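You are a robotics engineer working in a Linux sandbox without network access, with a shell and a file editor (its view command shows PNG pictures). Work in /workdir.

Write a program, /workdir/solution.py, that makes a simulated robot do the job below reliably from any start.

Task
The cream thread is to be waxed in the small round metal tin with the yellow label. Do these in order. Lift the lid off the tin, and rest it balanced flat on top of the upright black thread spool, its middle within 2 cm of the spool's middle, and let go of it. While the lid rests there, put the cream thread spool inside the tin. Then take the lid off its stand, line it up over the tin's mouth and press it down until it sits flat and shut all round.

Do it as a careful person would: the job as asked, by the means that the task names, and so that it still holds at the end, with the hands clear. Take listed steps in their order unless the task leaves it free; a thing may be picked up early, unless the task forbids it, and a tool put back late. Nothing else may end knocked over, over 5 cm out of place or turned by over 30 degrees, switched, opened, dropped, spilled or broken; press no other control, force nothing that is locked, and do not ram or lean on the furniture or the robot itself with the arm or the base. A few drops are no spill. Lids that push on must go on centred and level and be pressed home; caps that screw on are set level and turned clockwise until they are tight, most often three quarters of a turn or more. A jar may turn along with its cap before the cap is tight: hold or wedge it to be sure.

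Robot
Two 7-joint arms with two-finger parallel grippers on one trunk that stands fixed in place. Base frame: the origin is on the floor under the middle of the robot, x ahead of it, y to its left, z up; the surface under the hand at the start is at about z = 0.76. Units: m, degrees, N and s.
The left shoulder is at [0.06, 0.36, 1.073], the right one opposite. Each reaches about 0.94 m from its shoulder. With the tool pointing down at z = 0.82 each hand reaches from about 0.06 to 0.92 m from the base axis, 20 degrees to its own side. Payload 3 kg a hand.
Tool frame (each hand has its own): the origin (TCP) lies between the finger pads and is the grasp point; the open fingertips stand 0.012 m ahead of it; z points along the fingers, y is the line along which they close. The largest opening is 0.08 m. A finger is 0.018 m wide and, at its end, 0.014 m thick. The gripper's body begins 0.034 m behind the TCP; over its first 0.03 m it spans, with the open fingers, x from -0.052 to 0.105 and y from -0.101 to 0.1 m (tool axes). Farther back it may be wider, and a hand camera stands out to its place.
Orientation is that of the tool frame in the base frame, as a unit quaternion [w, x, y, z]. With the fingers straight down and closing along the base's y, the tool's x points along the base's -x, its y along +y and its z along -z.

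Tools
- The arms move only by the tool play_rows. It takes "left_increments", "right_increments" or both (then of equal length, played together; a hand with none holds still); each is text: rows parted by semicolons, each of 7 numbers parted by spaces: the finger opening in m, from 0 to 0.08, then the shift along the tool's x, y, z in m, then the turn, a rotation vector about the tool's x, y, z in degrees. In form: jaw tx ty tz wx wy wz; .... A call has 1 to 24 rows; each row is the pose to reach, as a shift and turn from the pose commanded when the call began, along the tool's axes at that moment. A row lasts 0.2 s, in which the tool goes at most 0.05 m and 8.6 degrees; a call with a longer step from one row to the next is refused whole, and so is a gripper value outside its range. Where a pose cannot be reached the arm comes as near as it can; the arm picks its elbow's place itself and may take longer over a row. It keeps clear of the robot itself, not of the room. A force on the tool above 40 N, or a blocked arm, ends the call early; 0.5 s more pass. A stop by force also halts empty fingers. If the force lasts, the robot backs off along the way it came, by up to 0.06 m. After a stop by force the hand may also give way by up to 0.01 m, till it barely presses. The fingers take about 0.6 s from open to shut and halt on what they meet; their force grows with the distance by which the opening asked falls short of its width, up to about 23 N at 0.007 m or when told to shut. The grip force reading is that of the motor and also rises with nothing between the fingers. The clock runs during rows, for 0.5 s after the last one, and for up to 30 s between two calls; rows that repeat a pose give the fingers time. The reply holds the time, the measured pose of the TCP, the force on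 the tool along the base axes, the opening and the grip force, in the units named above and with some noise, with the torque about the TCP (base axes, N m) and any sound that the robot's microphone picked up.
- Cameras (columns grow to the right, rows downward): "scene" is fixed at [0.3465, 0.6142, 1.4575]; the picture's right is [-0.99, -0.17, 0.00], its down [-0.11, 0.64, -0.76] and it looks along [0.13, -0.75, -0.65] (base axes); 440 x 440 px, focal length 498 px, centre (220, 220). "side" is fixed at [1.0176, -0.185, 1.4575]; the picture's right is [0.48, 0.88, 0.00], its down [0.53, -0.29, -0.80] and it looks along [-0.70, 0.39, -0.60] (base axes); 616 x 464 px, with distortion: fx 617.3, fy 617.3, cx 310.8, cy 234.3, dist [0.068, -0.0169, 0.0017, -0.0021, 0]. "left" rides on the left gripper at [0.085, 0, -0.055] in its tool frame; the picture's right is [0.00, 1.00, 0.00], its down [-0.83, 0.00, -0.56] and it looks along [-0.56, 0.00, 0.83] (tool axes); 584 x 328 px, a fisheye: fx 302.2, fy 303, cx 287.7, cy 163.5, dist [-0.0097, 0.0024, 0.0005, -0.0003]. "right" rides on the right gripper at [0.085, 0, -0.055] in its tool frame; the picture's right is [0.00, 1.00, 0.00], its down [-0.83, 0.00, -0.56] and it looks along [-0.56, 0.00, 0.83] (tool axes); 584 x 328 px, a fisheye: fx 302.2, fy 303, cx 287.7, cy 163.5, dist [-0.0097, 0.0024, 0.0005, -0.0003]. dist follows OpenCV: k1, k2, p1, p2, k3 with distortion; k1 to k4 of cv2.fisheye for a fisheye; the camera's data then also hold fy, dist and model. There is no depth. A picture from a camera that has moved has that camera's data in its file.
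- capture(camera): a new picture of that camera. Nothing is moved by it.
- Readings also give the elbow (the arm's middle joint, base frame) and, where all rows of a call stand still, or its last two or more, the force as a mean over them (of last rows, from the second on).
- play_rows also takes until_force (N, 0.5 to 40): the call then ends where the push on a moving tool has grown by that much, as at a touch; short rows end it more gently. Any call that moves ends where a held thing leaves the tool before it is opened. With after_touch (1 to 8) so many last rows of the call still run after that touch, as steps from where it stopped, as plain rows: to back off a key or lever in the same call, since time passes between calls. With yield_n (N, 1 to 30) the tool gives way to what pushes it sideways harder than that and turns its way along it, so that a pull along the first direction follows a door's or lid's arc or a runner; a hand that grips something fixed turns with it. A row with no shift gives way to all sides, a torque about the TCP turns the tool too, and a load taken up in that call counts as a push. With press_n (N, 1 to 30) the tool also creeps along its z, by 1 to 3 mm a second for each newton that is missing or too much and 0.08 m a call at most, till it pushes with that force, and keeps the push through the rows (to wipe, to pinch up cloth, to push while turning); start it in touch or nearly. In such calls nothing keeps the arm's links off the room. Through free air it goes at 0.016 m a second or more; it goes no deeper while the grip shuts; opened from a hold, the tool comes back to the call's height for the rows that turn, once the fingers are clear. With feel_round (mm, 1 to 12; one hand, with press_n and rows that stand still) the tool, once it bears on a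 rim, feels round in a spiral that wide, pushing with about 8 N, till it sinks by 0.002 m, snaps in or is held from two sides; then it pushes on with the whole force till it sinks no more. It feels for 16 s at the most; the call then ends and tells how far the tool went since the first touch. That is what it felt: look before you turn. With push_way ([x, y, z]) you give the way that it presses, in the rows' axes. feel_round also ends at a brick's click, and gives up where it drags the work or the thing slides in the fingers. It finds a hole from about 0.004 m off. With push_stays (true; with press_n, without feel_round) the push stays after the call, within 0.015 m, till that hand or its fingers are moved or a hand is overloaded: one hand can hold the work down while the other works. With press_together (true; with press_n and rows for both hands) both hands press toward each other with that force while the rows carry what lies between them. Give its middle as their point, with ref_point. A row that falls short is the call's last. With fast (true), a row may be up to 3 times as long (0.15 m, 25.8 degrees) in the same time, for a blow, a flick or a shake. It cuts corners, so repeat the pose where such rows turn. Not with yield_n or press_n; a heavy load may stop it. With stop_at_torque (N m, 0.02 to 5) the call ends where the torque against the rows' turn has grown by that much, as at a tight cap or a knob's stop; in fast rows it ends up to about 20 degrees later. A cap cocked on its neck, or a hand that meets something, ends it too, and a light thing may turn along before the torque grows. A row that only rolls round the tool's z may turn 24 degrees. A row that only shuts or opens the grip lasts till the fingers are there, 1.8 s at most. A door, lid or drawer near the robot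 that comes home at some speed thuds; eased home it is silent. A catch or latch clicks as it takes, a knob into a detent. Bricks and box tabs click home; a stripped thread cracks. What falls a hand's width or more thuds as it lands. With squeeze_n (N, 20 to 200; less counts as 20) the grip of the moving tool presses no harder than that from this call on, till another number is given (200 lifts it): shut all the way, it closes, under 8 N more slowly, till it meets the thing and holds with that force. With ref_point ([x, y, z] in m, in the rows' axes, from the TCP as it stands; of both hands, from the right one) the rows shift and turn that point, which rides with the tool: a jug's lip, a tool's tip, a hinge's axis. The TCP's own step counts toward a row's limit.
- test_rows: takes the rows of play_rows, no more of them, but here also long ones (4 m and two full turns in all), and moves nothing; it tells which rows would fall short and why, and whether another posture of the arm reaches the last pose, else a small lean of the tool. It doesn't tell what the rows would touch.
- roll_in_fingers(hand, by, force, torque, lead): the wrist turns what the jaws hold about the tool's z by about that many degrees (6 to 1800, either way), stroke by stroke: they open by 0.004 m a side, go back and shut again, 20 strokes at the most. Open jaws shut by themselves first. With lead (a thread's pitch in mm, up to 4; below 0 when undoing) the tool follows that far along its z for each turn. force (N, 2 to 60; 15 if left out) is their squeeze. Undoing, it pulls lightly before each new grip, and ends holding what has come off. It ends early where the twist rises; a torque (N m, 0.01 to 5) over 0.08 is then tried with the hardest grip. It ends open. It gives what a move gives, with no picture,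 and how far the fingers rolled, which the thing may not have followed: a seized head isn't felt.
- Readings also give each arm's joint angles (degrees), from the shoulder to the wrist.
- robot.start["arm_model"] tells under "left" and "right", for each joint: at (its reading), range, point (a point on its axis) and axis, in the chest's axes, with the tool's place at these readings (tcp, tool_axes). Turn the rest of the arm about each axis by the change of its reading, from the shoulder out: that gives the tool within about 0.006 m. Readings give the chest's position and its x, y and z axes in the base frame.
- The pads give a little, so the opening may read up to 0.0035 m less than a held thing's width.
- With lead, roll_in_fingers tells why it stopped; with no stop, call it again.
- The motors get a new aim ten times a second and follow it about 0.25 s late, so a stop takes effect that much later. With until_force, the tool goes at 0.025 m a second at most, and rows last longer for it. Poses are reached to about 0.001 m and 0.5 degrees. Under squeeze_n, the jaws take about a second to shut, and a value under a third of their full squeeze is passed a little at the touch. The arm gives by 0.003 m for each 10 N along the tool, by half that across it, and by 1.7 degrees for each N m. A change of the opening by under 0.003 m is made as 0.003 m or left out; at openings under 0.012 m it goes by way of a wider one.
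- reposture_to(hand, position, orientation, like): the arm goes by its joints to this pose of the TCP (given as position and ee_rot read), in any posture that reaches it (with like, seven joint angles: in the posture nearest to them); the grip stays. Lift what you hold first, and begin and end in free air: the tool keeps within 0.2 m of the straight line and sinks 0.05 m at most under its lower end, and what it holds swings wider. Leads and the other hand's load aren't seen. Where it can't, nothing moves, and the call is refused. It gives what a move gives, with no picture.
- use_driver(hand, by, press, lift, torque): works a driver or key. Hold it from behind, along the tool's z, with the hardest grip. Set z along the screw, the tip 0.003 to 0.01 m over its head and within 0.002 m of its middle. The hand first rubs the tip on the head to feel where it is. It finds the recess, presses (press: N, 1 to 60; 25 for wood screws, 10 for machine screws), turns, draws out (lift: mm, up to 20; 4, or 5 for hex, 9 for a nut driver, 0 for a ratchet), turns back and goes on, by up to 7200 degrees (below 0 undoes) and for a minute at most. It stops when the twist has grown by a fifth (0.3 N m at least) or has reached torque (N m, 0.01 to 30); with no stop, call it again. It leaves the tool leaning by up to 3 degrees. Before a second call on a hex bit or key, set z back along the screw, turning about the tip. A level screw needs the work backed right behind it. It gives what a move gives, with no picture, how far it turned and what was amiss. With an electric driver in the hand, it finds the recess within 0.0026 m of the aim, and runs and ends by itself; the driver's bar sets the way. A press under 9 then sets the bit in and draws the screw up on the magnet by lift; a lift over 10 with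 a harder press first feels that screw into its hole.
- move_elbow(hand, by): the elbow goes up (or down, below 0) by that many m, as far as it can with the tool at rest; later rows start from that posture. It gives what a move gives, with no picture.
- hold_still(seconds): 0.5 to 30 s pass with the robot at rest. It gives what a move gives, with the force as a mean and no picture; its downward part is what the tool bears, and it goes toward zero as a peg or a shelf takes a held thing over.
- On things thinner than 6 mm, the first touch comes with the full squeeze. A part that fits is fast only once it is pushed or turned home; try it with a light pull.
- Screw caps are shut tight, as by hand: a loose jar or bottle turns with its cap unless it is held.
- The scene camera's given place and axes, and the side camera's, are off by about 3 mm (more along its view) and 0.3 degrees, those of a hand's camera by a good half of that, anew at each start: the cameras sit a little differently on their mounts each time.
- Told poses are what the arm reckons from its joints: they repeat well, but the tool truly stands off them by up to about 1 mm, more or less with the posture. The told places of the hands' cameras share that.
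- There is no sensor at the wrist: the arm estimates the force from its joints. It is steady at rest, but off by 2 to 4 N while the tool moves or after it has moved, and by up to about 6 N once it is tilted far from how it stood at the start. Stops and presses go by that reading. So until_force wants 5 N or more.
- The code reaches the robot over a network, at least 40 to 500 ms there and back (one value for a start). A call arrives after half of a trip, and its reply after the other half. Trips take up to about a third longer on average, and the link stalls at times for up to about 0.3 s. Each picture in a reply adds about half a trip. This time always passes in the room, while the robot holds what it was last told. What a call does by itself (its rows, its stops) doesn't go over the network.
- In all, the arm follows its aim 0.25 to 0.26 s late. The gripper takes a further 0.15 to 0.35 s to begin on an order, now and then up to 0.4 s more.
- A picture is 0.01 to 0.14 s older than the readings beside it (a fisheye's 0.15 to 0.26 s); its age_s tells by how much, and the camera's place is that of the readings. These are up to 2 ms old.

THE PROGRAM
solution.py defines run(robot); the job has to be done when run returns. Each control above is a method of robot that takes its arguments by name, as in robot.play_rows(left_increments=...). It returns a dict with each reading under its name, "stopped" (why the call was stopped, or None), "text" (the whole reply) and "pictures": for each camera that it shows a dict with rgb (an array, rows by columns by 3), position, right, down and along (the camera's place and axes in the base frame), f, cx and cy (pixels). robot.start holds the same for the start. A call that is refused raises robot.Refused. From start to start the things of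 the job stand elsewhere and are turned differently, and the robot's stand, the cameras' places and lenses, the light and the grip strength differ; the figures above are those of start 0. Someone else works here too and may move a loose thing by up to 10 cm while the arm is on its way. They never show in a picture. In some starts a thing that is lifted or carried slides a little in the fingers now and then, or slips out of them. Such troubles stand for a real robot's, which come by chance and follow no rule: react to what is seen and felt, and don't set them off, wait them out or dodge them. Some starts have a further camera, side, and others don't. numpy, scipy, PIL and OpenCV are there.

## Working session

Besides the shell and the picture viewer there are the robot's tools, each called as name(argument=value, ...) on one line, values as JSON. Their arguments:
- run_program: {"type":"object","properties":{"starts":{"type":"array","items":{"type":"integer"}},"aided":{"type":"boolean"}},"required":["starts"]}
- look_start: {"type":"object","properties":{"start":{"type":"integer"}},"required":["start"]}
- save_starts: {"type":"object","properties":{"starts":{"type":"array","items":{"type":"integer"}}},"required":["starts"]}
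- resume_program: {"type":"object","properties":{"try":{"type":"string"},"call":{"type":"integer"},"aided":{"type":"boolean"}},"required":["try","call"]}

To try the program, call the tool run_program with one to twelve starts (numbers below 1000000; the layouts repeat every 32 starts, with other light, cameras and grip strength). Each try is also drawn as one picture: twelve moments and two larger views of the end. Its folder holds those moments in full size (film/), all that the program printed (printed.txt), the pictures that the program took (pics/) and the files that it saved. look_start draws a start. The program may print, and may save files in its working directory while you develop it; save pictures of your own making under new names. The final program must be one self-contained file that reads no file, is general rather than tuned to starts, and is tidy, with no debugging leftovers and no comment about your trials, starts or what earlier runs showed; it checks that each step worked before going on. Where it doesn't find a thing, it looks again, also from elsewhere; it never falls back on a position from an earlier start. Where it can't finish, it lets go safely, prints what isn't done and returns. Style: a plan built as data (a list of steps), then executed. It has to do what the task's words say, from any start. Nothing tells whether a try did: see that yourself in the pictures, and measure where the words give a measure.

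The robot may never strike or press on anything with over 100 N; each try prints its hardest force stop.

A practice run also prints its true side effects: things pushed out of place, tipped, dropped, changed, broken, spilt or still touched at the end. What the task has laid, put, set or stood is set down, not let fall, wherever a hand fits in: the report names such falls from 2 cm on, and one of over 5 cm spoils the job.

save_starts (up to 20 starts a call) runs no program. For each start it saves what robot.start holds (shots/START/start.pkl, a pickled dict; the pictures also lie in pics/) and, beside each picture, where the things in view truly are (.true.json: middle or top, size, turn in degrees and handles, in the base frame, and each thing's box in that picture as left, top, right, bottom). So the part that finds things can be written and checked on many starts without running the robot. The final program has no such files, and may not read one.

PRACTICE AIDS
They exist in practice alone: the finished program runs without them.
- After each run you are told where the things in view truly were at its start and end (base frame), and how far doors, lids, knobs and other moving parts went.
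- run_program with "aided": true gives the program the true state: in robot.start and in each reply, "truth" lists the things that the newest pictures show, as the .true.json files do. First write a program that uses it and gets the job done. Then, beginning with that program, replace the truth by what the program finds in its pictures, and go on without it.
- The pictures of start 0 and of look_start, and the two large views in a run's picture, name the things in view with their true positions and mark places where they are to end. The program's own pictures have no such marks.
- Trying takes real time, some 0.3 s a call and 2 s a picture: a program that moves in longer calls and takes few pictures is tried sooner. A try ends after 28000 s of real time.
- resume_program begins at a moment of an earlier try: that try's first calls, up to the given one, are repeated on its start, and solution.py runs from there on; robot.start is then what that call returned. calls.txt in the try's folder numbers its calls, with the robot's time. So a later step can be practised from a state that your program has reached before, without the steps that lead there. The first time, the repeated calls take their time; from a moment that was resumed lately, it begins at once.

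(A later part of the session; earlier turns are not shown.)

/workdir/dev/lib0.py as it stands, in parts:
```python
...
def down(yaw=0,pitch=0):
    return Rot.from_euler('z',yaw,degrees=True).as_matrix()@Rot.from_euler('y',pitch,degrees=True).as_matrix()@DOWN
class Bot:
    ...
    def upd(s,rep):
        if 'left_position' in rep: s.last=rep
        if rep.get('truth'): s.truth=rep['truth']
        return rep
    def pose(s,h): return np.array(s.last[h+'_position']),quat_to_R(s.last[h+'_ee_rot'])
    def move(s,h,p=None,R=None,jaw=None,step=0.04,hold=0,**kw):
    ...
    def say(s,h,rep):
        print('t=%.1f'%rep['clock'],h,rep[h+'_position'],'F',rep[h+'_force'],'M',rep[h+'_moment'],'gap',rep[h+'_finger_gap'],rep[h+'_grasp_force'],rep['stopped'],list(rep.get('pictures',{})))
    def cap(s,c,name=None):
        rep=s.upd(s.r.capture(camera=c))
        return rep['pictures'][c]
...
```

run_program(starts=[0], aided=true)

```text
start 0: the program ran to its end; ended at 11 s after 14 calls; force stops 0; side effects: none; picture: runs/003_start0/film.png
truly, at the start (base frame, m): small wax polish tin middle [0.462, 0.019, 0.795], turned -79.0 degrees; lid middle [0.462, 0.019, 0.833], turned -79.0 degrees; thread spool middle [0.451, 0.139, 0.781], turned 149.0 degrees; thread spool middle [0.457, -0.058, 0.781], turned -164.0 degrees; vice jaw middle [0.62, -0.318, 0.815], slid to 0.0 (shut 0.0, open 0.012); vice screw middle [0.62, -0.397, 0.812], turned to 0.0 degrees (shut 0.0, open 1440.0); sanding disc middle [0.832, -0.25, 0.835], turned to 0.0 degrees (shut 0.0, open 360.0); barred wing feather middle [0.669, 0.336, 0.764], turned -21.0 degrees; waste quill stub middle [0.586, -0.178, 0.766], turned -81.0 degrees; wooden stirring stick middle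 [0.695, -0.215, 0.761], turned -98.0 degrees; tin scrap dish middle [0.58, -0.17, 0.772], turned -90.0 degrees; white goose feather middle [0.68, 0.154, 0.77], turned -1.0 degrees; waste quill stub middle [0.598, -0.162, 0.766], turned -69.0 degrees; waste quill stub middle [0.562, -0.178, 0.766], turned -105.0 degrees; waste quill stub middle [0.574, -0.162, 0.766], turned -93.0 degrees; speckled pheasant feather middle [0.691, 0.347, 0.763], turned -11.0 degrees
truly, at the end (base frame, m): small wax polish tin middle [0.462, 0.019, 0.795], turned -79.0 degrees; lid middle [0.462, 0.019, 0.833], turned -79.0 degrees; thread spool middle [0.451, 0.139, 0.781], turned 149.0 degrees; thread spool middle [0.457, -0.058, 0.781], turned -164.0 degrees; white soaking dish middle [0.595, -0.03, 0.78], turned -90.0 degrees; waste quill stub middle [0.574, -0.162, 0.766], turned -93.0 degrees; waste quill stub middle [0.562, -0.178, 0.766], turned -105.0 degrees; tin scrap dish middle [0.58, -0.17, 0.772], turned -90.0 degrees; waste quill stub middle [0.598, -0.162, 0.766], turned -69.0 degrees; waste quill stub middle [0.586, -0.178, 0.766], turned -81.0 degrees; long feather tray middle [0.68, 0.115, 0.77], turned -90.0 degrees; barred tail feather middle [0.684, 0.113, 0.77], turned 0.0 degrees; black-tipped feather middle [0.688, 0.074, 0.769], turned 1.0 degrees; dark grey feather middle [0.582, 0.44, 0.763], turned 65.0 degrees; thread spool middle [0.39, 0.35, 0.781], turned -90.0 degrees; thick quill rail middle [0.631, 0.485, 0.762], turned -112.0 degrees
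truly, parts that move: vice jaw slides from 0 (shut) to 12 (open) mm: 0 at the start, 0 to 0 on the way, 0 at the end; vice screw turns from 0 (shut) to 1440 (open) degrees: 0 at the start, 0 to 0 on the way, 0 at the end; sanding disc turns from 0 (shut) to 360 (open) degrees: 0 at the start, 0 to 0 on the way, 0 at the end
 0.766], 'size': [0.019, 0.004, 0.004], 'yaw': -69.0, 'tilt': 0, 'foot_top_z': [0.764, 0.768]}, {'name': 'waste quill stub', 'centre': [0.562, -0.178, 0.766], 'size': [0.013, 0.004, 0.004], 'yaw': -105.0, 'tilt': 0, 'foot_top_z': [0.764, 0.768]}, {'name': 'waste quill stub', 'centre': [0.574, -0.162, 0.766], 'size': [0.015, 0.004, 0.004], 'yaw': -93.0, 'tilt': 0, 'foot_top_z': [0.764, 0.768]}, {'name': 'speckled pheasant feather', 'centre': [0.691, 0.347, 0.763], 'size': [0.143, 0.026, 0.008], 'yaw': -11.0, 'tilt': 0, 'foot_top_z': [0.759, 0.767]}]
t=2.3 left [0.5509, 0.3987, 1.0999] F [0.2, 2.8, -1.2] M [-0.19, 0.08, 0.11] gap 0.08 0.0 None []
t=4.7 right [0.4612, 0.0197, 1.0348] F [0.5, 0.3, -0.4] M [0.13, -0.07, 0.13] gap 0.08 0.1 None []
clock: 4.7
left_position: [0.5508, 0.3986, 1.1]
left_ee_rot: [0.0, 0.0, 1.0, 0.0]
left_force: [-1.0, 2.0, 0.0]
left_moment: [-0.26, 0.13, 0.09]
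left_finger_gap: 0.08
left_grasp_force: 0.1
left_joint angles: [-1.2, -10.7, -3.2, 126.3, -0.7, 64.4, -4.0]
left_elbow: [0.0819, 0.3649, 1.399]
right_position: [0.4612, 0.0197, 1.0348]
right_ee_rot: [0.001, 0.001, 1.0, -0.002]
right_force: [0.5, 0.3, -0.4]
right_moment: [0.13, -0.07, 0.13]
right_finger_gap: 0.08
right_grasp_force: 0.1
right_joint angles: [22.6, 3.1, 21.1, 120.4, -1.6, 56.7, 44.6]
right_elbow: [0.1358, -0.296, 1.384]
right joints allow a turn about the tool's z of: [70.0, -250.0]
chest position: [0.0001, -0.0002, 1.0729]
chest axes: [[1.0, 0.0, -0.0001], [0.0, 1.0, 0.0001], [0.0001, -0.0001, 1.0]] dict_keys(['stopped', 'text', 'clock', 'left_position', 'left_ee_rot', 'left_force', 'left_moment', 'left_finger_gap', 'left_grasp_force', 'left_joint angles', 'left_elbow', 'right_position', 'right_ee_rot', 'right_force', 'right_moment', 'right_finger_gap', 'right_grasp_force', 'right_joint angles', 'right_elbow', "right joints allow a turn about the tool's z of", 'chest position', 'chest axes', 'truth', 'pictures'])
t=6.0 right [0.462, 0.0193, 0.9354] F [0.8, 0.7, 0.4] M [-0.1, 0.08, 0.06] gap 0.08 0.1 None []
t=7.1 right [0.4621, 0.0194, 0.8944] F [-0.7, 0.6, -1.4] M [-0.03, 0.02, 0.04] gap 0.08 0.0 None []
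t=8.1 right [0.4618, 0.0192, 0.8652] F [0.0, 0.5, -1.1] M [-0.06, 0.03, 0.15] gap 0.08 0.1 None []
t=9.2 right [0.4623, 0.018, 0.9348] F [0.5, 0.7, -1.3] M [-0.08, 0.19, -0.02] gap 0.08 0.1 None []
t=10.7 right [0.3817, 0.0193, 0.8854] F [1.3, 1.7, -0.9] M [-0.02, 0.12, 0.25] gap 0.08 0.1 None []
taken dict_keys(['stopped', 'text', 'taken', 'truth', 'pictures'])
```

```bash
cd /workdir; ls -R runs/003_start0; cat runs/003_start0/calls.txt | cut -c1-200; cat > mont.py <<'E'
import sys,cv2,numpy as np
out=sys.argv[1]; cols=int(sys.argv[2]); sc=float(sys.argv[3]); fs=sys.argv[4:]
ims=[]
for f in fs:
    i=cv2.imread(f); i=cv2.resize(i,None,fx=sc,fy=sc,interpolation=cv2.INTER_CUBIC if sc>1 else cv2.INTER_AREA)
    cv2.putText(i,'/'.join(f.replace('runs/','').replace('/pics','').split('/')[-2:])[:-4],(3,14),0,0.45,(0,255,0),1); ims.append(i)
H=max(i.shape[0] for i in ims); W=max(i.shape[1] for i in ims)
rows=(len(ims)+cols-1)//cols
M=np.zeros((H*rows,W*cols,3),np.uint8)
for k,i in enumerate(ims): M[k//cols*H:k//cols*H+i.shape[0],k%cols*W:k%cols*W+i.shape[1]]=i
cv2.imwrite(out,M)
E
python3 mont.py m.png 2 1.6 $(ls runs/003_start0/pics/*right.png | tail -4)
```

```text
runs/003_start0:
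calls.txt
film
film.png
pics
printed.txt
solution.py

runs/003_start0/film:
00_0s.png
01_0s.png
02_6s.png
03_6s.png
04_6s.png
05_6s.png
06_11s.png
07_11s.png
08_11s.png
09_11s.png
10_11s.png
11_11s.png

runs/003_start0/pics:
000_left.json
000_left.png
000_right.json
000_right.png
000_scene.json
000_scene.png
000_side.json
000_side.png
003_right.json
003_right.png
006_right.json
006_right.png
008_right.json
008_right.png
010_right.json
010_right.png
013_right.json
013_right.png
014_scene.json
014_scene.png
015_side.json
015_side.png
1 2.3 s play_rows
2 4.7 s play_rows
3 4.8 s capture
4 6.0 s play_rows
5 6.1 s capture
6 7.1 s play_rows
7 7.2 s capture
8 8.1 s play_rows
9 8.2 s capture
10 9.2 s play_rows
11 10.7 s play_rows
12 10.8 s capture
13 10.9 s capture
14 11.0 s capture
```

View /workdir/m.png

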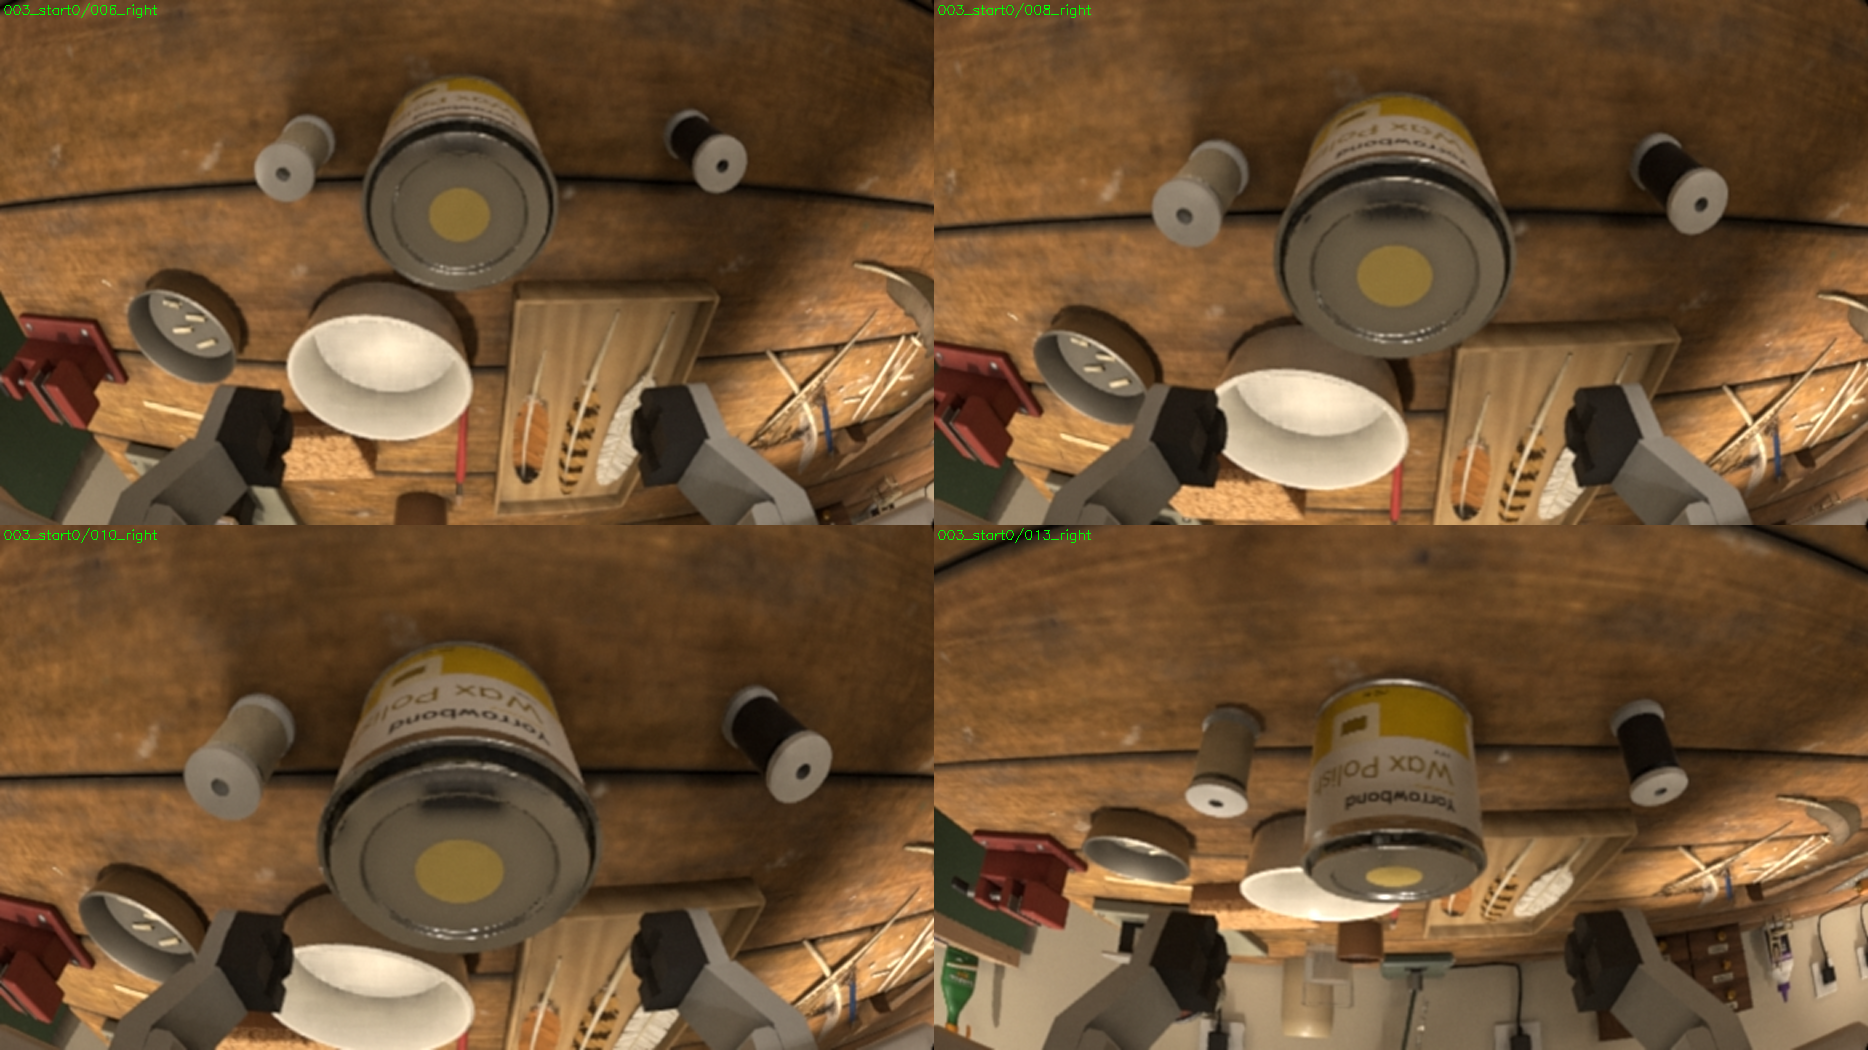

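```bash
cd /workdir; python3 -c "
import cv2,numpy as np
a=cv2.imread('runs/003_start0/pics/013_right.png')[85:245,200:380]
b=cv2.imread('runs/003_start0/pics/010_right.png')[110:270,195:375]
cv2.imwrite('m.png',cv2.resize(np.clip(np.hstack([a,b])*1.4,0,255).astype(np.uint8),None,fx=5,fy=5,interpolation=cv2.INTER_CUBIC))
"
```

```text
(no output)
```

View /workdir/m.png

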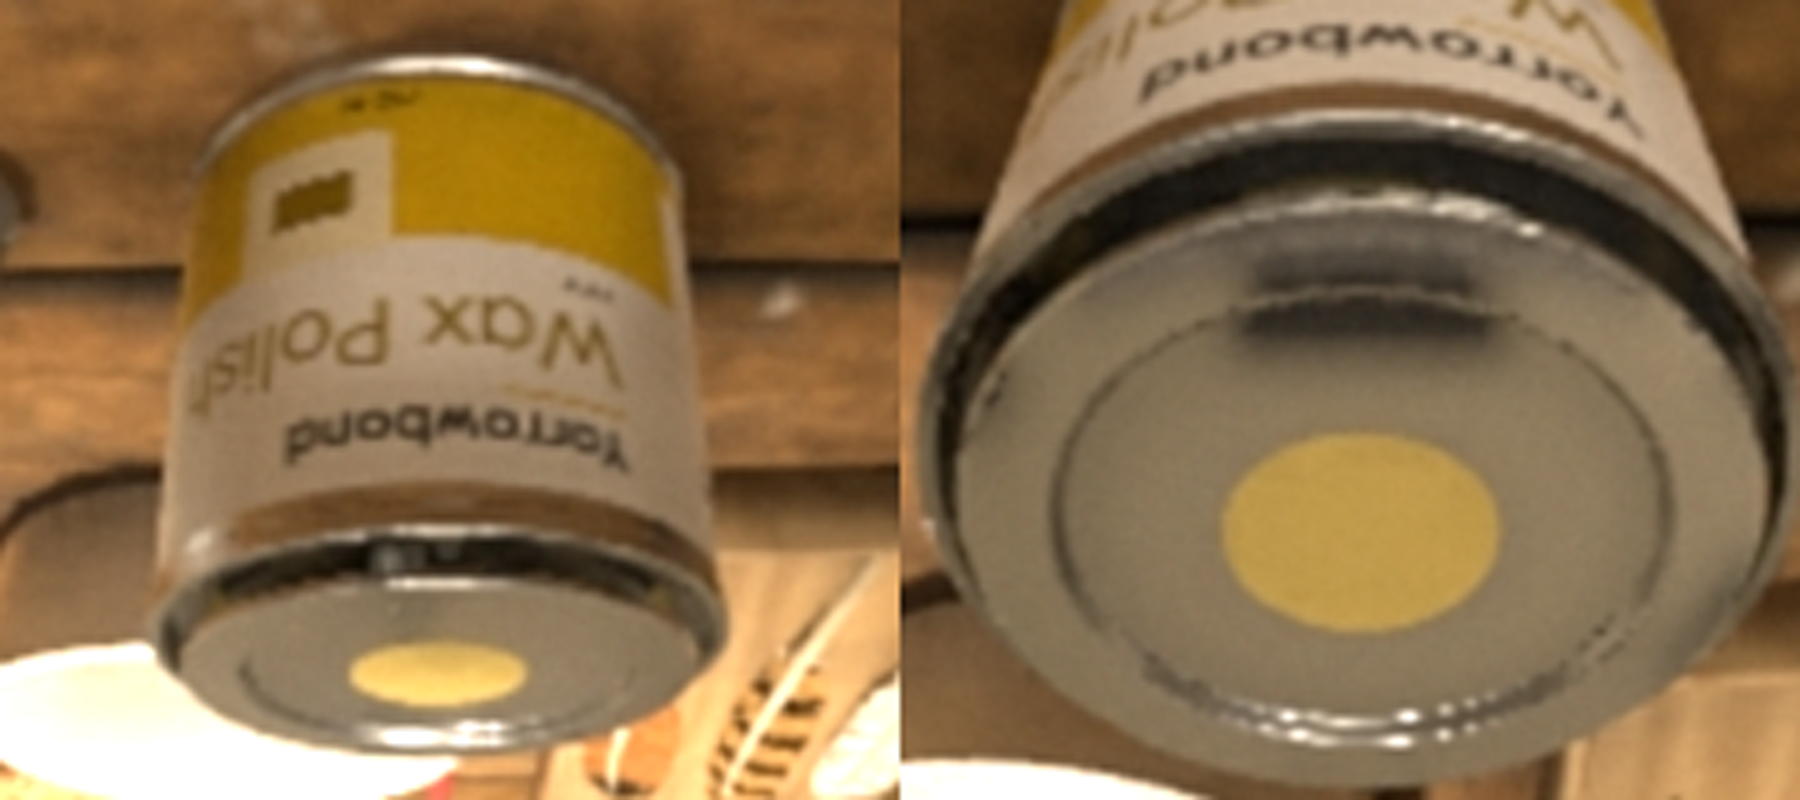

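View /workdir/runs/003_start0/film.png

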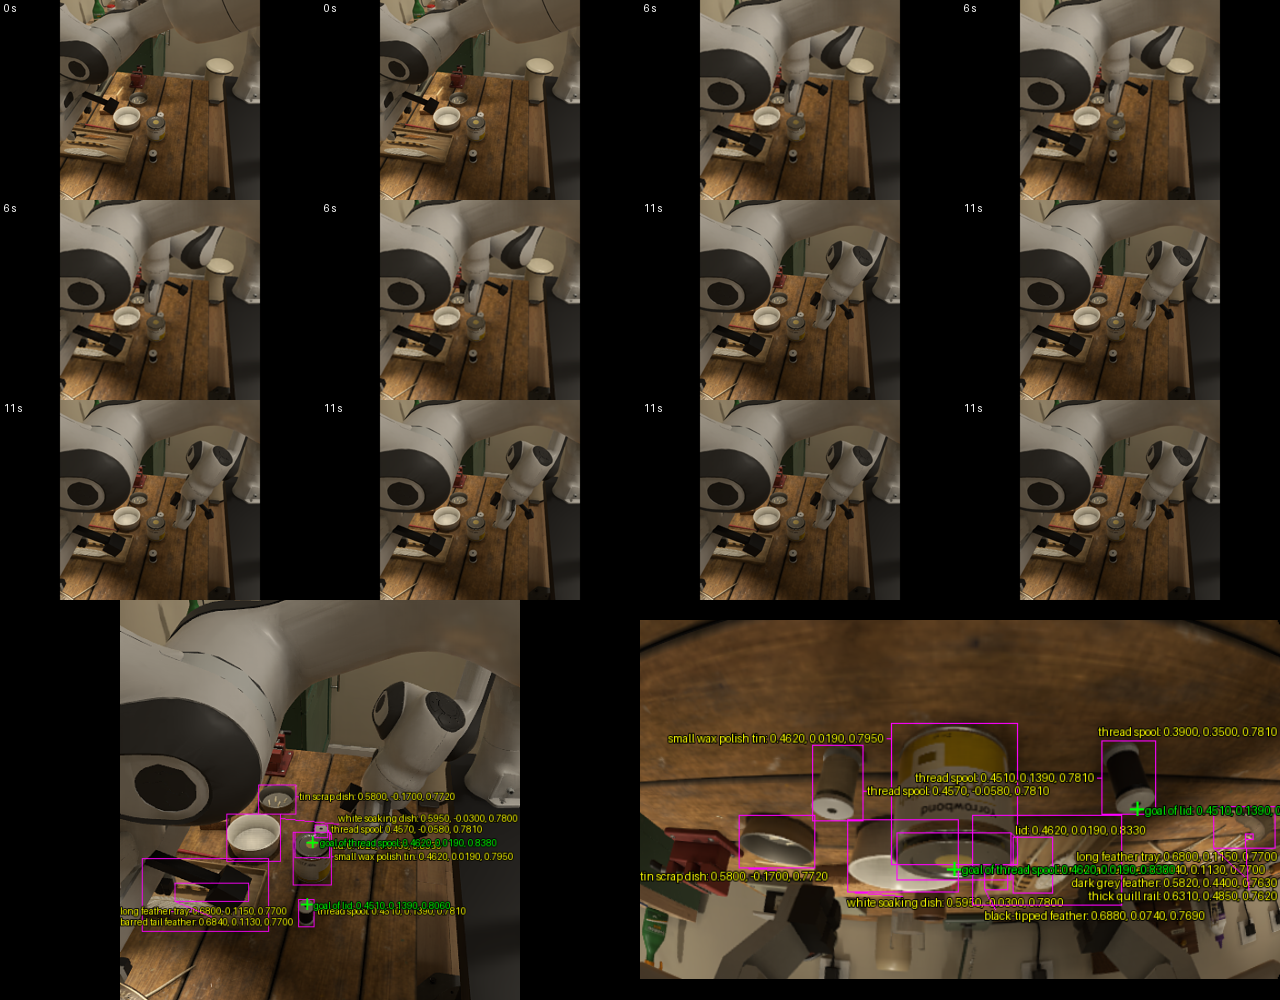

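```bash
cd /workdir; cat > dev/e2.py <<'E'
def run(robot):
    b=Bot(robot)
    def tr():
        for t in b.truth:
            if t['name'] in('lid','small wax polish tin'): print('   ',t)
    tin=np.array([0.462,0.019,0.835])
    h='right'
    b.move('left',[0.55,0.4,1.1])
    b.move(h,tin+[0,0,0.1],down())
    b.move(h,tin+[0,0,0.03],down())
    b.move(h,tin+[0,0,0.03],down())
    b.move(h,tin+[0,0,0.0095],down(),step=0.005)
    b.cap(h); tr()
    r=b.move(h,jaw=0.06,hold=4); print(r['text'])
    b.cap(h); tr()
    for k in range(4):
        p,R=b.pose(h)
        r=b.move(h,p+[0,0,0.004],R,step=0.002,hold=2); print(r['text'][-300:])
        b.cap(h); tr()
    p,R=b.pose(h)
    b.move(h,p+[0,0,0.05],R)
    b.cap(h); tr()
    b.cap('side')
    b.move(h,p+[0,0.1,0.1],R)
    b.cap(h); tr()
    b.cap('side')
E
cat dev/lib0.py dev/e2.py > solution.py
```

```text
(no output)
```

run_program(starts=[0], aided=true)

```text
start 0: the program ran to its end; ended at 19 s after 22 calls; force stops 0; side effects: wax tin was pushed out of place; wax tin/cap is still touched; picture: runs/004_start0/film.png
truly, at the start (base frame, m): small wax polish tin middle [0.462, 0.019, 0.795], turned -79.0 degrees; lid middle [0.462, 0.019, 0.833], turned -79.0 degrees; thread spool middle [0.451, 0.139, 0.781], turned 149.0 degrees; thread spool middle [0.457, -0.058, 0.781], turned -164.0 degrees; vice jaw middle [0.62, -0.318, 0.815], slid to 0.0 (shut 0.0, open 0.012); vice screw middle [0.62, -0.397, 0.812], turned to 0.0 degrees (shut 0.0, open 1440.0); sanding disc middle [0.832, -0.25, 0.835], turned to 0.0 degrees (shut 0.0, open 360.0); barred wing feather middle [0.669, 0.336, 0.764], turned -21.0 degrees; waste quill stub middle [0.586, -0.178, 0.766], turned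 -81.0 degrees; wooden stirring stick middle [0.695, -0.215, 0.761], turned -98.0 degrees; tin scrap dish middle [0.58, -0.17, 0.772], turned -90.0 degrees; white goose feather middle [0.68, 0.154, 0.77], turned -1.0 degrees; waste quill stub middle [0.598, -0.162, 0.766], turned -69.0 degrees; waste quill stub middle [0.562, -0.178, 0.766], turned -105.0 degrees; waste quill stub middle [0.574, -0.162, 0.766], turned -93.0 degrees; speckled pheasant feather middle [0.691, 0.347, 0.763], turned -11.0 degrees
truly, at the end (base frame, m): small wax polish tin middle [0.463, 0.119, 0.913], turned -79.0 degrees; lid middle [0.463, 0.119, 0.951], turned -79.0 degrees; thread spool middle [0.451, 0.139, 0.781], turned 149.0 degrees; thread spool middle [0.457, -0.058, 0.781], turned -164.0 degrees; white soaking dish middle [0.595, -0.03, 0.78], turned -90.0 degrees; long feather tray middle [0.68, 0.115, 0.77], turned -90.0 degrees; barred tail feather middle [0.684, 0.113, 0.77], turned 0.0 degrees; thread spool middle [0.39, 0.35, 0.781], turned -90.0 degrees; white goose feather middle [0.68, 0.154, 0.77], turned -1.0 degrees; black-tipped feather middle [0.688, 0.074, 0.769], turned 1.0 degrees; dark grey feather middle [0.582, 0.44, 0.763], turned 65.0 degrees; art brush middle [0.72, 0.02, 0.765], turned -2.0 degrees; thick quill rail middle [0.631, 0.485, 0.762], turned -112.0 degrees; barred wing feather middle [0.669, 0.336, 0.764], turned -21.0 degrees; waste quill stub middle [0.574, -0.162, 0.766], turned -93.0 degrees; straight long quill middle [0.68, 0.452, 0.763], turned 2.0 degrees
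truly, parts that move: vice jaw slides from 0 (shut) to 12 (open) mm: 0 at the start, 0 to 0 on the way, 0 at the end; vice screw turns from 0 (shut) to 1440 (open) degrees: 0 at the start, 0 to 0 on the way, 0 at the end; sanding disc turns from 0 (shut) to 360 (open) degrees: 0 at the start, 0 to 0 on the way, 0 at the end
0, 0.0, 1.0]]
    {'name': 'small wax polish tin', 'centre': [0.462, 0.019, 0.803], 'size': [0.072, 0.072, 0.071], 'yaw': -79.0, 'tilt': 0, 'foot_top_z': [0.768, 0.839]}
    {'name': 'lid', 'centre': [0.462, 0.019, 0.841], 'size': [0.071, 0.071, 0.004], 'yaw': -79.0, 'tilt': 0, 'foot_top_z': [0.839, 0.843]}
t=14.5 right [0.4625, 0.0186, 0.8564] F [0.2, 0.0, -5.0] M [0.01, -0.03, 0.01] gap 0.0686 20.3 None []
t_grasp_force: 20.3
right_joint angles: [26.3, 21.2, 16.5, 126.6, -10.7, 33.4, 50.7]
right_elbow: [0.218, -0.2558, 1.3389]
right joints allow a turn about the tool's z of: [110.0, -290.0]
chest position: [0.0001, -0.0001, 1.0729]
chest axes: [[1.0, 0.0, -0.0001], [0.0, 1.0, 0.0], [0.0001, 0.0, 1.0]]
    {'name': 'small wax polish tin', 'centre': [0.462, 0.019, 0.807], 'size': [0.072, 0.072, 0.071], 'yaw': -79.0, 'tilt': 0, 'foot_top_z': [0.771, 0.842]}
    {'name': 'lid', 'centre': [0.462, 0.019, 0.845], 'size': [0.071, 0.071, 0.004], 'yaw': -79.0, 'tilt': 0, 'foot_top_z': [0.843, 0.847]}
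t=16.1 right [0.4627, 0.0186, 0.8608] F [0.0, 0.9, -4.7] M [-0.1, 0.0, 0.11] gap 0.0686 20.2 None []
686
right_grasp_force: 20.2
right_joint angles: [26.2, 20.6, 16.6, 126.7, -10.4, 33.9, 50.4]
right_elbow: [0.2159, -0.2571, 1.3409]
right joints allow a turn about the tool's z of: [110.0, -290.0]
chest position: [-0.0, -0.0001, 1.0729]
chest axes: [[1.0, 0.0, 0.0], [0.0, 1.0, 0.0], [0.0, 0.0, 1.0]]
    {'name': 'small wax polish tin', 'centre': [0.462, 0.019, 0.811], 'size': [0.072, 0.072, 0.071], 'yaw': -79.0, 'tilt': 0, 'foot_top_z': [0.776, 0.847]}
    {'name': 'lid', 'centre': [0.462, 0.019, 0.849], 'size': [0.071, 0.071, 0.004], 'yaw': -79.0, 'tilt': 0, 'foot_top_z': [0.847, 0.851]}
t=17.2 right [0.4623, 0.0185, 0.9099] F [1.1, 0.2, -3.7] M [-0.08, 0.07, 0.12] gap 0.0686 20.1 None []
    {'name': 'small wax polish tin', 'centre': [0.462, 0.019, 0.861], 'size': [0.072, 0.072, 0.071], 'yaw': -79.0, 'tilt': 0, 'foot_top_z': [0.826, 0.897]}
    {'name': 'lid', 'centre': [0.462, 0.019, 0.899], 'size': [0.071, 0.071, 0.004], 'yaw': -79.0, 'tilt': 0, 'foot_top_z': [0.897, 0.901]}
t=18.6 right [0.463, 0.1186, 0.9619] F [-0.1, 0.6, -3.2] M [-0.05, -0.1, 0.03] gap 0.0686 19.6 None []
    {'name': 'small wax polish tin', 'centre': [0.463, 0.119, 0.912], 'size': [0.072, 0.072, 0.071], 'yaw': -79.0, 'tilt': 0, 'foot_top_z': [0.877, 0.948]}
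    {'name': 'lid', 'centre': [0.463, 0.119, 0.95], 'size': [0.071, 0.071, 0.004], 'yaw': -79.0, 'tilt': 0, 'foot_top_z': [0.948, 0.952]}
```

```bash
cd /workdir; grep -E "^t=" runs/004_start0/printed.txt; ls runs/004_start0/pics; python3 -c "
import cv2,numpy as np,glob
f=sorted(glob.glob('runs/004_start0/pics/*right.png'))
a=cv2.imread(f[1])[100:328,120:460]
b=cv2.imread(f[2])[100:328,120:460]
s=sorted(glob.glob('runs/004_start0/pics/*side.png'))
c=cv2.imread(s[1])[200:428,100:440]
d=cv2.imread(s[2])[150:378,100:440]
cv2.imwrite('m.png',cv2.resize(np.clip(np.vstack([np.hstack([a,b]),np.hstack([c,d])])*1.4,0,255).astype(np.uint8),None,fx=2.7,fy=2.7,interpolation=cv2.INTER_CUBIC))
"
```

```text
t=1.6 left [0.5492, 0.3993, 1.0998] F [0.0, -0.1, -0.5] M [-0.01, 0.08, -0.02] gap 0.08 0.0 None []
t=4.0 right [0.462, 0.0191, 0.9352] F [1.0, 0.7, 1.1] M [-0.09, 0.14, 0.08] gap 0.08 0.1 None []
t=4.9 right [0.4612, 0.0192, 0.865] F [-0.1, 1.0, -0.1] M [-0.07, 0.0, 0.14] gap 0.08 0.0 None []
t=5.7 right [0.4621, 0.0194, 0.865] F [0.4, 0.8, -0.3] M [-0.05, 0.04, 0.12] gap 0.08 0.1 None []
t=7.3 right [0.4623, 0.0187, 0.8446] F [0.1, 0.9, -0.9] M [-0.11, 0.01, 0.03] gap 0.08 0.0 None []
t=9.4 right [0.4623, 0.0187, 0.8448] F [0.2, 1.0, -0.7] M [-0.09, 0.0, 0.05] gap 0.0686 20.5 None []
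t=11.1 right [0.462, 0.0186, 0.8471] F [-0.1, 1.2, -4.3] M [-0.13, 0.06, 0.04] gap 0.0686 19.6 None []
t=12.8 right [0.4627, 0.0187, 0.8527] F [0.6, 0.4, -4.7] M [0.04, 0.11, 0.0] gap 0.0686 20.1 None []
t=14.5 right [0.4625, 0.0186, 0.8564] F [0.2, 0.0, -5.0] M [0.01, -0.03, 0.01] gap 0.0686 20.3 None []
t=16.1 right [0.4627, 0.0186, 0.8608] F [0.0, 0.9, -4.7] M [-0.1, 0.0, 0.11] gap 0.0686 20.2 None []
t=17.2 right [0.4623, 0.0185, 0.9099] F [1.1, 0.2, -3.7] M [-0.08, 0.07, 0.12] gap 0.0686 20.1 None []
t=18.6 right [0.463, 0.1186, 0.9619] F [-0.1, 0.6, -3.2] M [-0.05, -0.1, 0.03] gap 0.0686 19.6 None []
000_left.json
000_left.png
000_right.json
000_right.png
000_scene.json
000_scene.png
000_side.json
000_side.png
007_right.json
007_right.png
009_right.json
009_right.png
012_right.json
012_right.png
014_right.json
014_right.png
016_right.json
016_right.png
019_right.json
019_right.png
021_right.json
021_right.png
022_side.json
022_side.png
024_right.json
024_right.png
025_side.json
025_side.png
```

View /workdir/m.png

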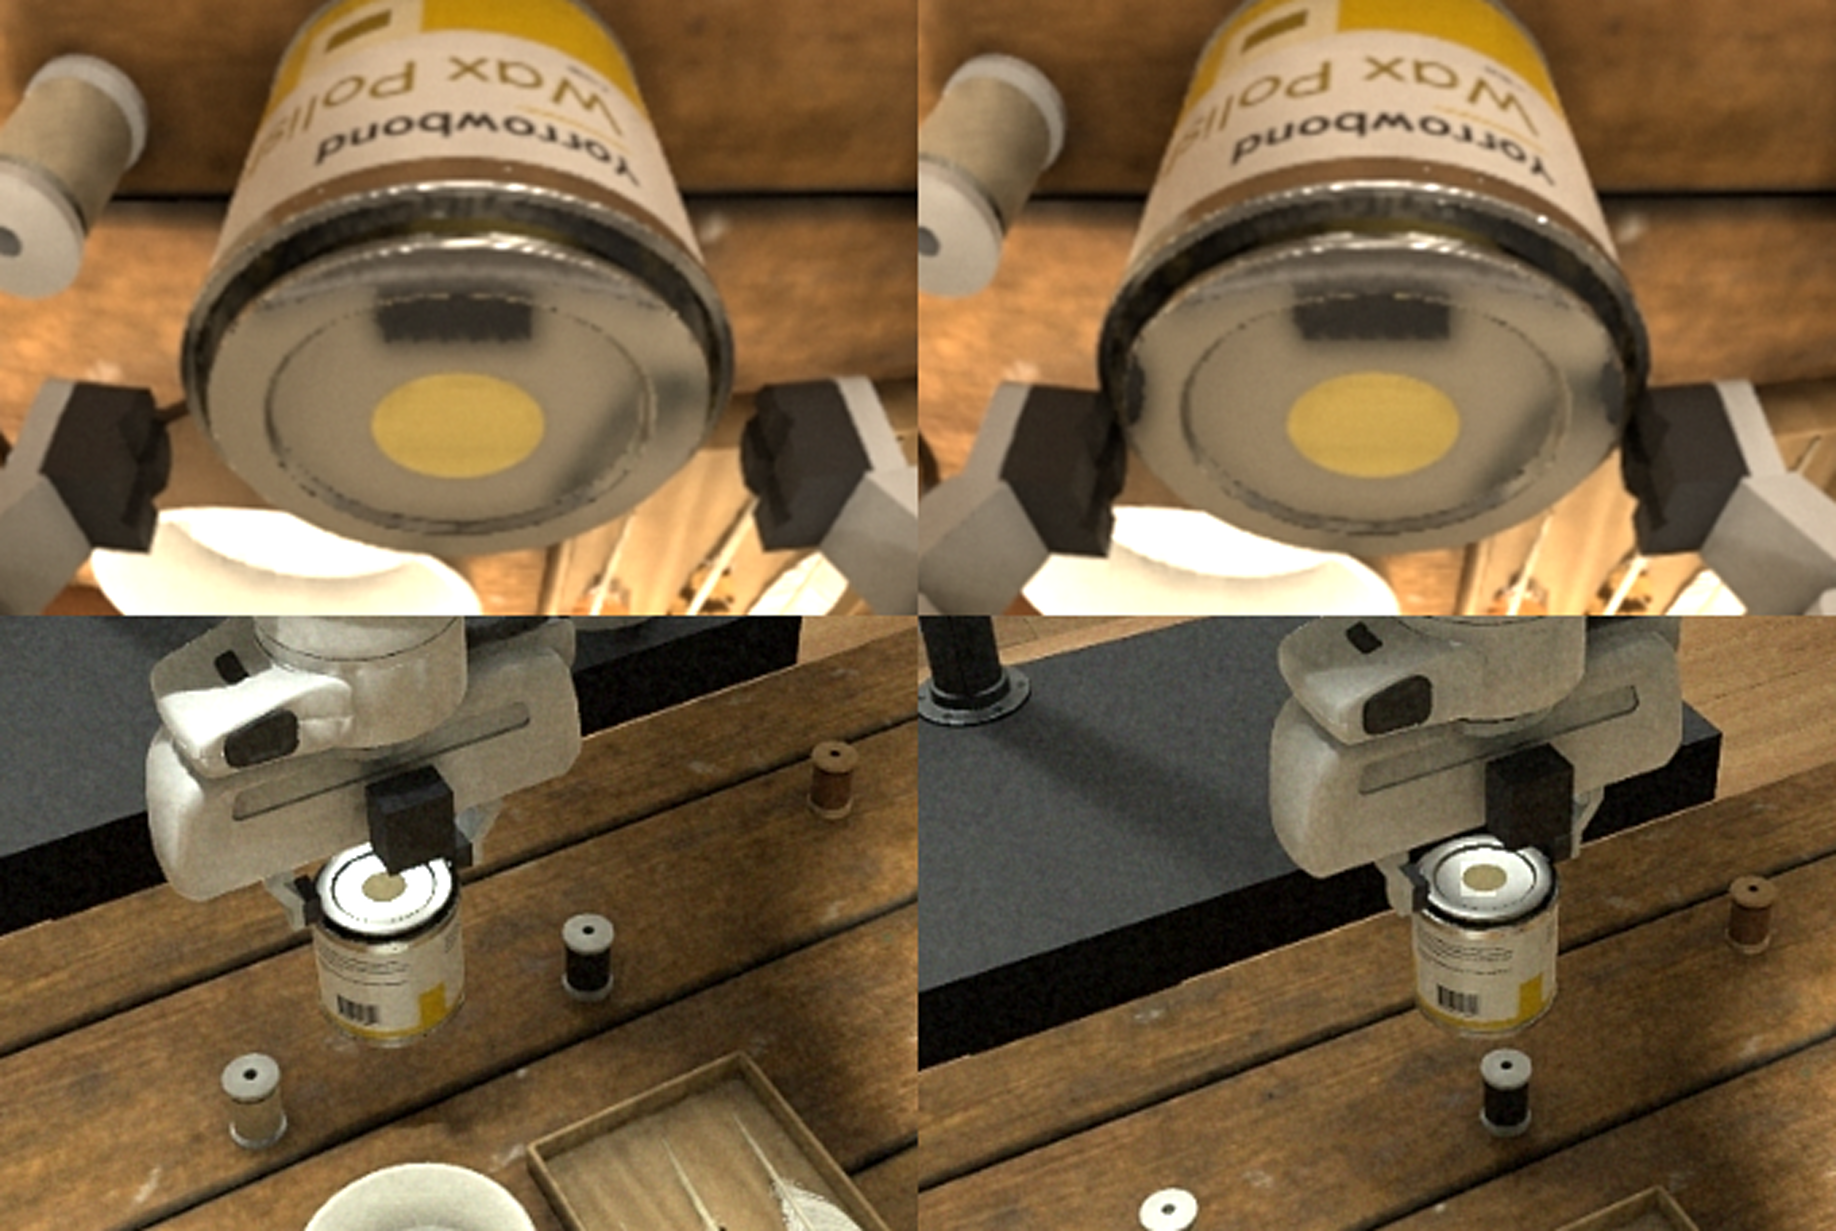

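```bash
cd /workdir; cat > dev/e3.py <<'E'
def run(robot):
    b=Bot(robot)
    def tr():
        for t in b.truth:
            if t['name'] in('lid','small wax polish tin'): print('   ',t['name'],t['centre'],t['tilt'],t['foot_top_z'])
    tin=np.array([0.462,0.019,0.835])
    h='right'
    b.move('left',[0.55,0.4,1.1])
    b.move(h,tin+[0,0,0.1],down())
    b.move(h,tin+[0,0,0.03],down(),jaw=0.03)
    b.move(h,tin+[0,0,0.016],down())
    for k in range(10):
        b.say(h,b.upd(robot.play_rows(right_increments='0.03 0 0 0.0007 0 0 0;0.03 0 0 0.0007 0 0 0;0.03 0 0 0.0007 0 0 0')))
    b.move(h,tin+[0,0,0.03],down())
    b.move(h,jaw=0.08,hold=3)
    for z in (0.8465,0.846,0.8455,0.845):
        print('z',z)
        b.move(h,[*tin[:2],z],down(),step=0.005)
        b.move(h,[*tin[:2],z],down(),step=0.005)
        b.move(h,jaw=0.06,hold=4)
        p,R=b.pose(h)
        r=b.move(h,p+[0,0,0.008],R,step=0.002,hold=2)
        b.cap(h); tr()
        r=b.move(h,p+[0,0,0.001],R,step=0.002,hold=2)
        b.move(h,jaw=0.08,hold=3)
        b.move(h,tin+[0,0,0.02],down())
E
cat dev/lib0.py dev/e3.py > solution.py
```

```text
(no output)
```

run_program(starts=[0], aided=true)

```text
start 0: the program ran to its end; ended at 62 s after 48 calls; force stops 0; side effects: none; picture: runs/005_start0/film.png
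truly, at the start (base frame, m): small wax polish tin middle [0.462, 0.019, 0.795], turned -79.0 degrees; lid middle [0.462, 0.019, 0.833], turned -79.0 degrees; thread spool middle [0.451, 0.139, 0.781], turned 149.0 degrees; thread spool middle [0.457, -0.058, 0.781], turned -164.0 degrees; vice jaw middle [0.62, -0.318, 0.815], slid to 0.0 (shut 0.0, open 0.012); vice screw middle [0.62, -0.397, 0.812], turned to 0.0 degrees (shut 0.0, open 1440.0); sanding disc middle [0.832, -0.25, 0.835], turned to 0.0 degrees (shut 0.0, open 360.0); barred wing feather middle [0.669, 0.336, 0.764], turned -21.0 degrees; waste quill stub middle [0.586, -0.178, 0.766], turned -81.0 degrees; wooden stirring stick middle [0.695, -0.215, 0.761], turned -98.0 degrees; tin scrap dish middle [0.58, -0.17, 0.772], turned -90.0 degrees; white goose feather middle [0.68, 0.154, 0.77], turned -1.0 degrees; waste quill stub middle [0.598, -0.162, 0.766], turned -69.0 degrees; waste quill stub middle [0.562, -0.178, 0.766], turned -105.0 degrees; waste quill stub middle [0.574, -0.162, 0.766], turned -93.0 degrees; speckled pheasant feather middle [0.691, 0.347, 0.763], turned -11.0 degrees
truly, at the end (base frame, m): small wax polish tin middle [0.462, 0.019, 0.795], turned -79.0 degrees; lid middle [0.462, 0.019, 0.833], turned -79.0 degrees; thread spool middle [0.451, 0.139, 0.781], turned 149.0 degrees; thread spool middle [0.457, -0.058, 0.781], turned -164.0 degrees; white soaking dish middle [0.595, -0.03, 0.78], turned -90.0 degrees; waste quill stub middle [0.574, -0.162, 0.766], turned -93.0 degrees; waste quill stub middle [0.562, -0.178, 0.766], turned -105.0 degrees; tin scrap dish middle [0.58, -0.17, 0.772], turned -90.0 degrees; waste quill stub middle [0.598, -0.162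, 0.766], turned -69.0 degrees; waste quill stub middle [0.586, -0.178, 0.766], turned -81.0 degrees; long feather tray middle [0.68, 0.115, 0.77], turned -90.0 degrees; black-tipped feather middle [0.688, 0.074, 0.769], turned 1.0 degrees; barred tail feather middle [0.684, 0.113, 0.77], turned 0.0 degrees; white goose feather middle [0.68, 0.154, 0.77], turned -1.0 degrees; art brush middle [0.72, 0.02, 0.765], turned -2.0 degrees; sanding block middle [0.705, -0.11, 0.776], turned -80.0 degrees
truly, parts that move: vice jaw slides from 0 (shut) to 12 (open) mm: 0 at the start, 0 to 0 on the way, 0 at the end; vice screw turns from 0 (shut) to 1440 (open) degrees: 0 at the start, 0 to 0 on the way, 0 at the end; sanding disc turns from 0 (shut) to 360 (open) degrees: 0 at the start, 0 to 0 on the way, 0 at the end
796 0.1 None []
z 0.846
t=32.9 right [0.4629, 0.0194, 0.8472] F [-0.3, 1.4, 0.7] M [-0.28, 0.02, 0.06] gap 0.0796 0.1 None []
t=33.7 right [0.4609, 0.019, 0.8451] F [0.5, 2.0, 0.1] M [-0.17, 0.1, 0.14] gap 0.0796 0.1 None []
t=35.7 right [0.4609, 0.0192, 0.8452] F [0.1, 2.4, 0.2] M [-0.22, 0.07, 0.16] gap 0.0686 20.5 None []
t=37.7 right [0.4618, 0.0185, 0.8538] F [0.2, 1.9, -2.9] M [-0.21, 0.12, 0.0] gap 0.0686 20.5 None []
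    small wax polish tin [0.463, 0.019, 0.804] 0 [0.768, 0.839]
    lid [0.463, 0.019, 0.842] 0 [0.84, 0.844]
t=39.6 right [0.4604, 0.0198, 0.8457] F [-0.2, 0.9, -2.8] M [-0.03, 0.0, 0.06] gap 0.0686 20.7 None []
t=41.1 right [0.4604, 0.0198, 0.8457] F [-0.1, 0.4, 0.5] M [0.05, -0.04, 0.14] gap 0.0796 0.1 None []
t=41.9 right [0.4622, 0.0184, 0.8553] F [-0.2, 0.2, 0.8] M [0.0, 0.05, 0.05] gap 0.0796 0.2 None []
z 0.8455
t=42.9 right [0.462, 0.0199, 0.8459] F [-0.1, 0.4, 0.9] M [0.0, 0.1, 0.22] gap 0.0796 0.1 None []
t=43.7 right [0.4621, 0.0185, 0.8449] F [0.0, 0.5, 0.6] M [0.01, 0.08, 0.18] gap 0.0796 0.1 None []
t=45.9 right [0.462, 0.0187, 0.8449] F [-0.1, 1.0, 0.5] M [0.01, 0.07, 0.18] gap 0.0686 20.2 None []
t=47.8 right [0.4616, 0.0188, 0.8531] F [0.7, 0.5, -3.9] M [0.06, 0.03, 0.03] gap 0.0686 20.7 None []
    small wax polish tin [0.461, 0.019, 0.804] 0 [0.768, 0.839]
    lid [0.461, 0.019, 0.841] 0 [0.84, 0.843]
t=49.7 right [0.4624, 0.0187, 0.8458] F [0.6, -0.2, -3.8] M [0.07, 0.22, 0.03] gap 0.0686 20.6 None []
t=51.5 right [0.4623, 0.0187, 0.8458] F [0.6, -0.1, -0.9] M [-0.1, 0.17, 0.08] gap 0.0796 0.0 None []
t=52.3 right [0.4619, 0.0183, 0.8541] F [1.9, -0.9, -0.9] M [0.05, 0.11, -0.13] gap 0.0796 0.0 None []
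z 0.845
t=53.3 right [0.4619, 0.0192, 0.846] F [1.3, 0.4, -0.5] M [-0.13, 0.14, 0.08] gap 0.0796 0.0 None []
t=54.0 right [0.4619, 0.019, 0.8448] F [1.4, 0.1, -0.7] M [0.06, 0.14, 0.09] gap 0.0796 0.1 None []
t=56.0 right [0.4619, 0.019, 0.8448] F [1.4, 0.1, -0.6] M [0.08, 0.11, 0.1] gap 0.0686 20.8 None []
t=58.0 right [0.4618, 0.0188, 0.8523] F [0.9, -0.4, -3.5] M [0.06, 0.11, -0.07] gap 0.0686 20.7 None []
    small wax polish tin [0.462, 0.019, 0.803] 0 [0.767, 0.839]
    lid [0.462, 0.019, 0.841] 0 [0.839, 0.843]
t=59.9 right [0.4621, 0.0197, 0.8463] F [0.2, 0.5, -3.0] M [-0.11, -0.02, 0.02] gap 0.0686 21.0 None []
t=61.7 right [0.4621, 0.0197, 0.8463] F [0.4, 0.4, 0.0] M [0.01, 0.03, 0.12] gap 0.0796 0.1 None []
t=62.5 right [0.4621, 0.0183, 0.855] F [0.6, 1.1, 0.0] M [-0.26, 0.06, 0.02] gap 0.0796 0.0 None []
```

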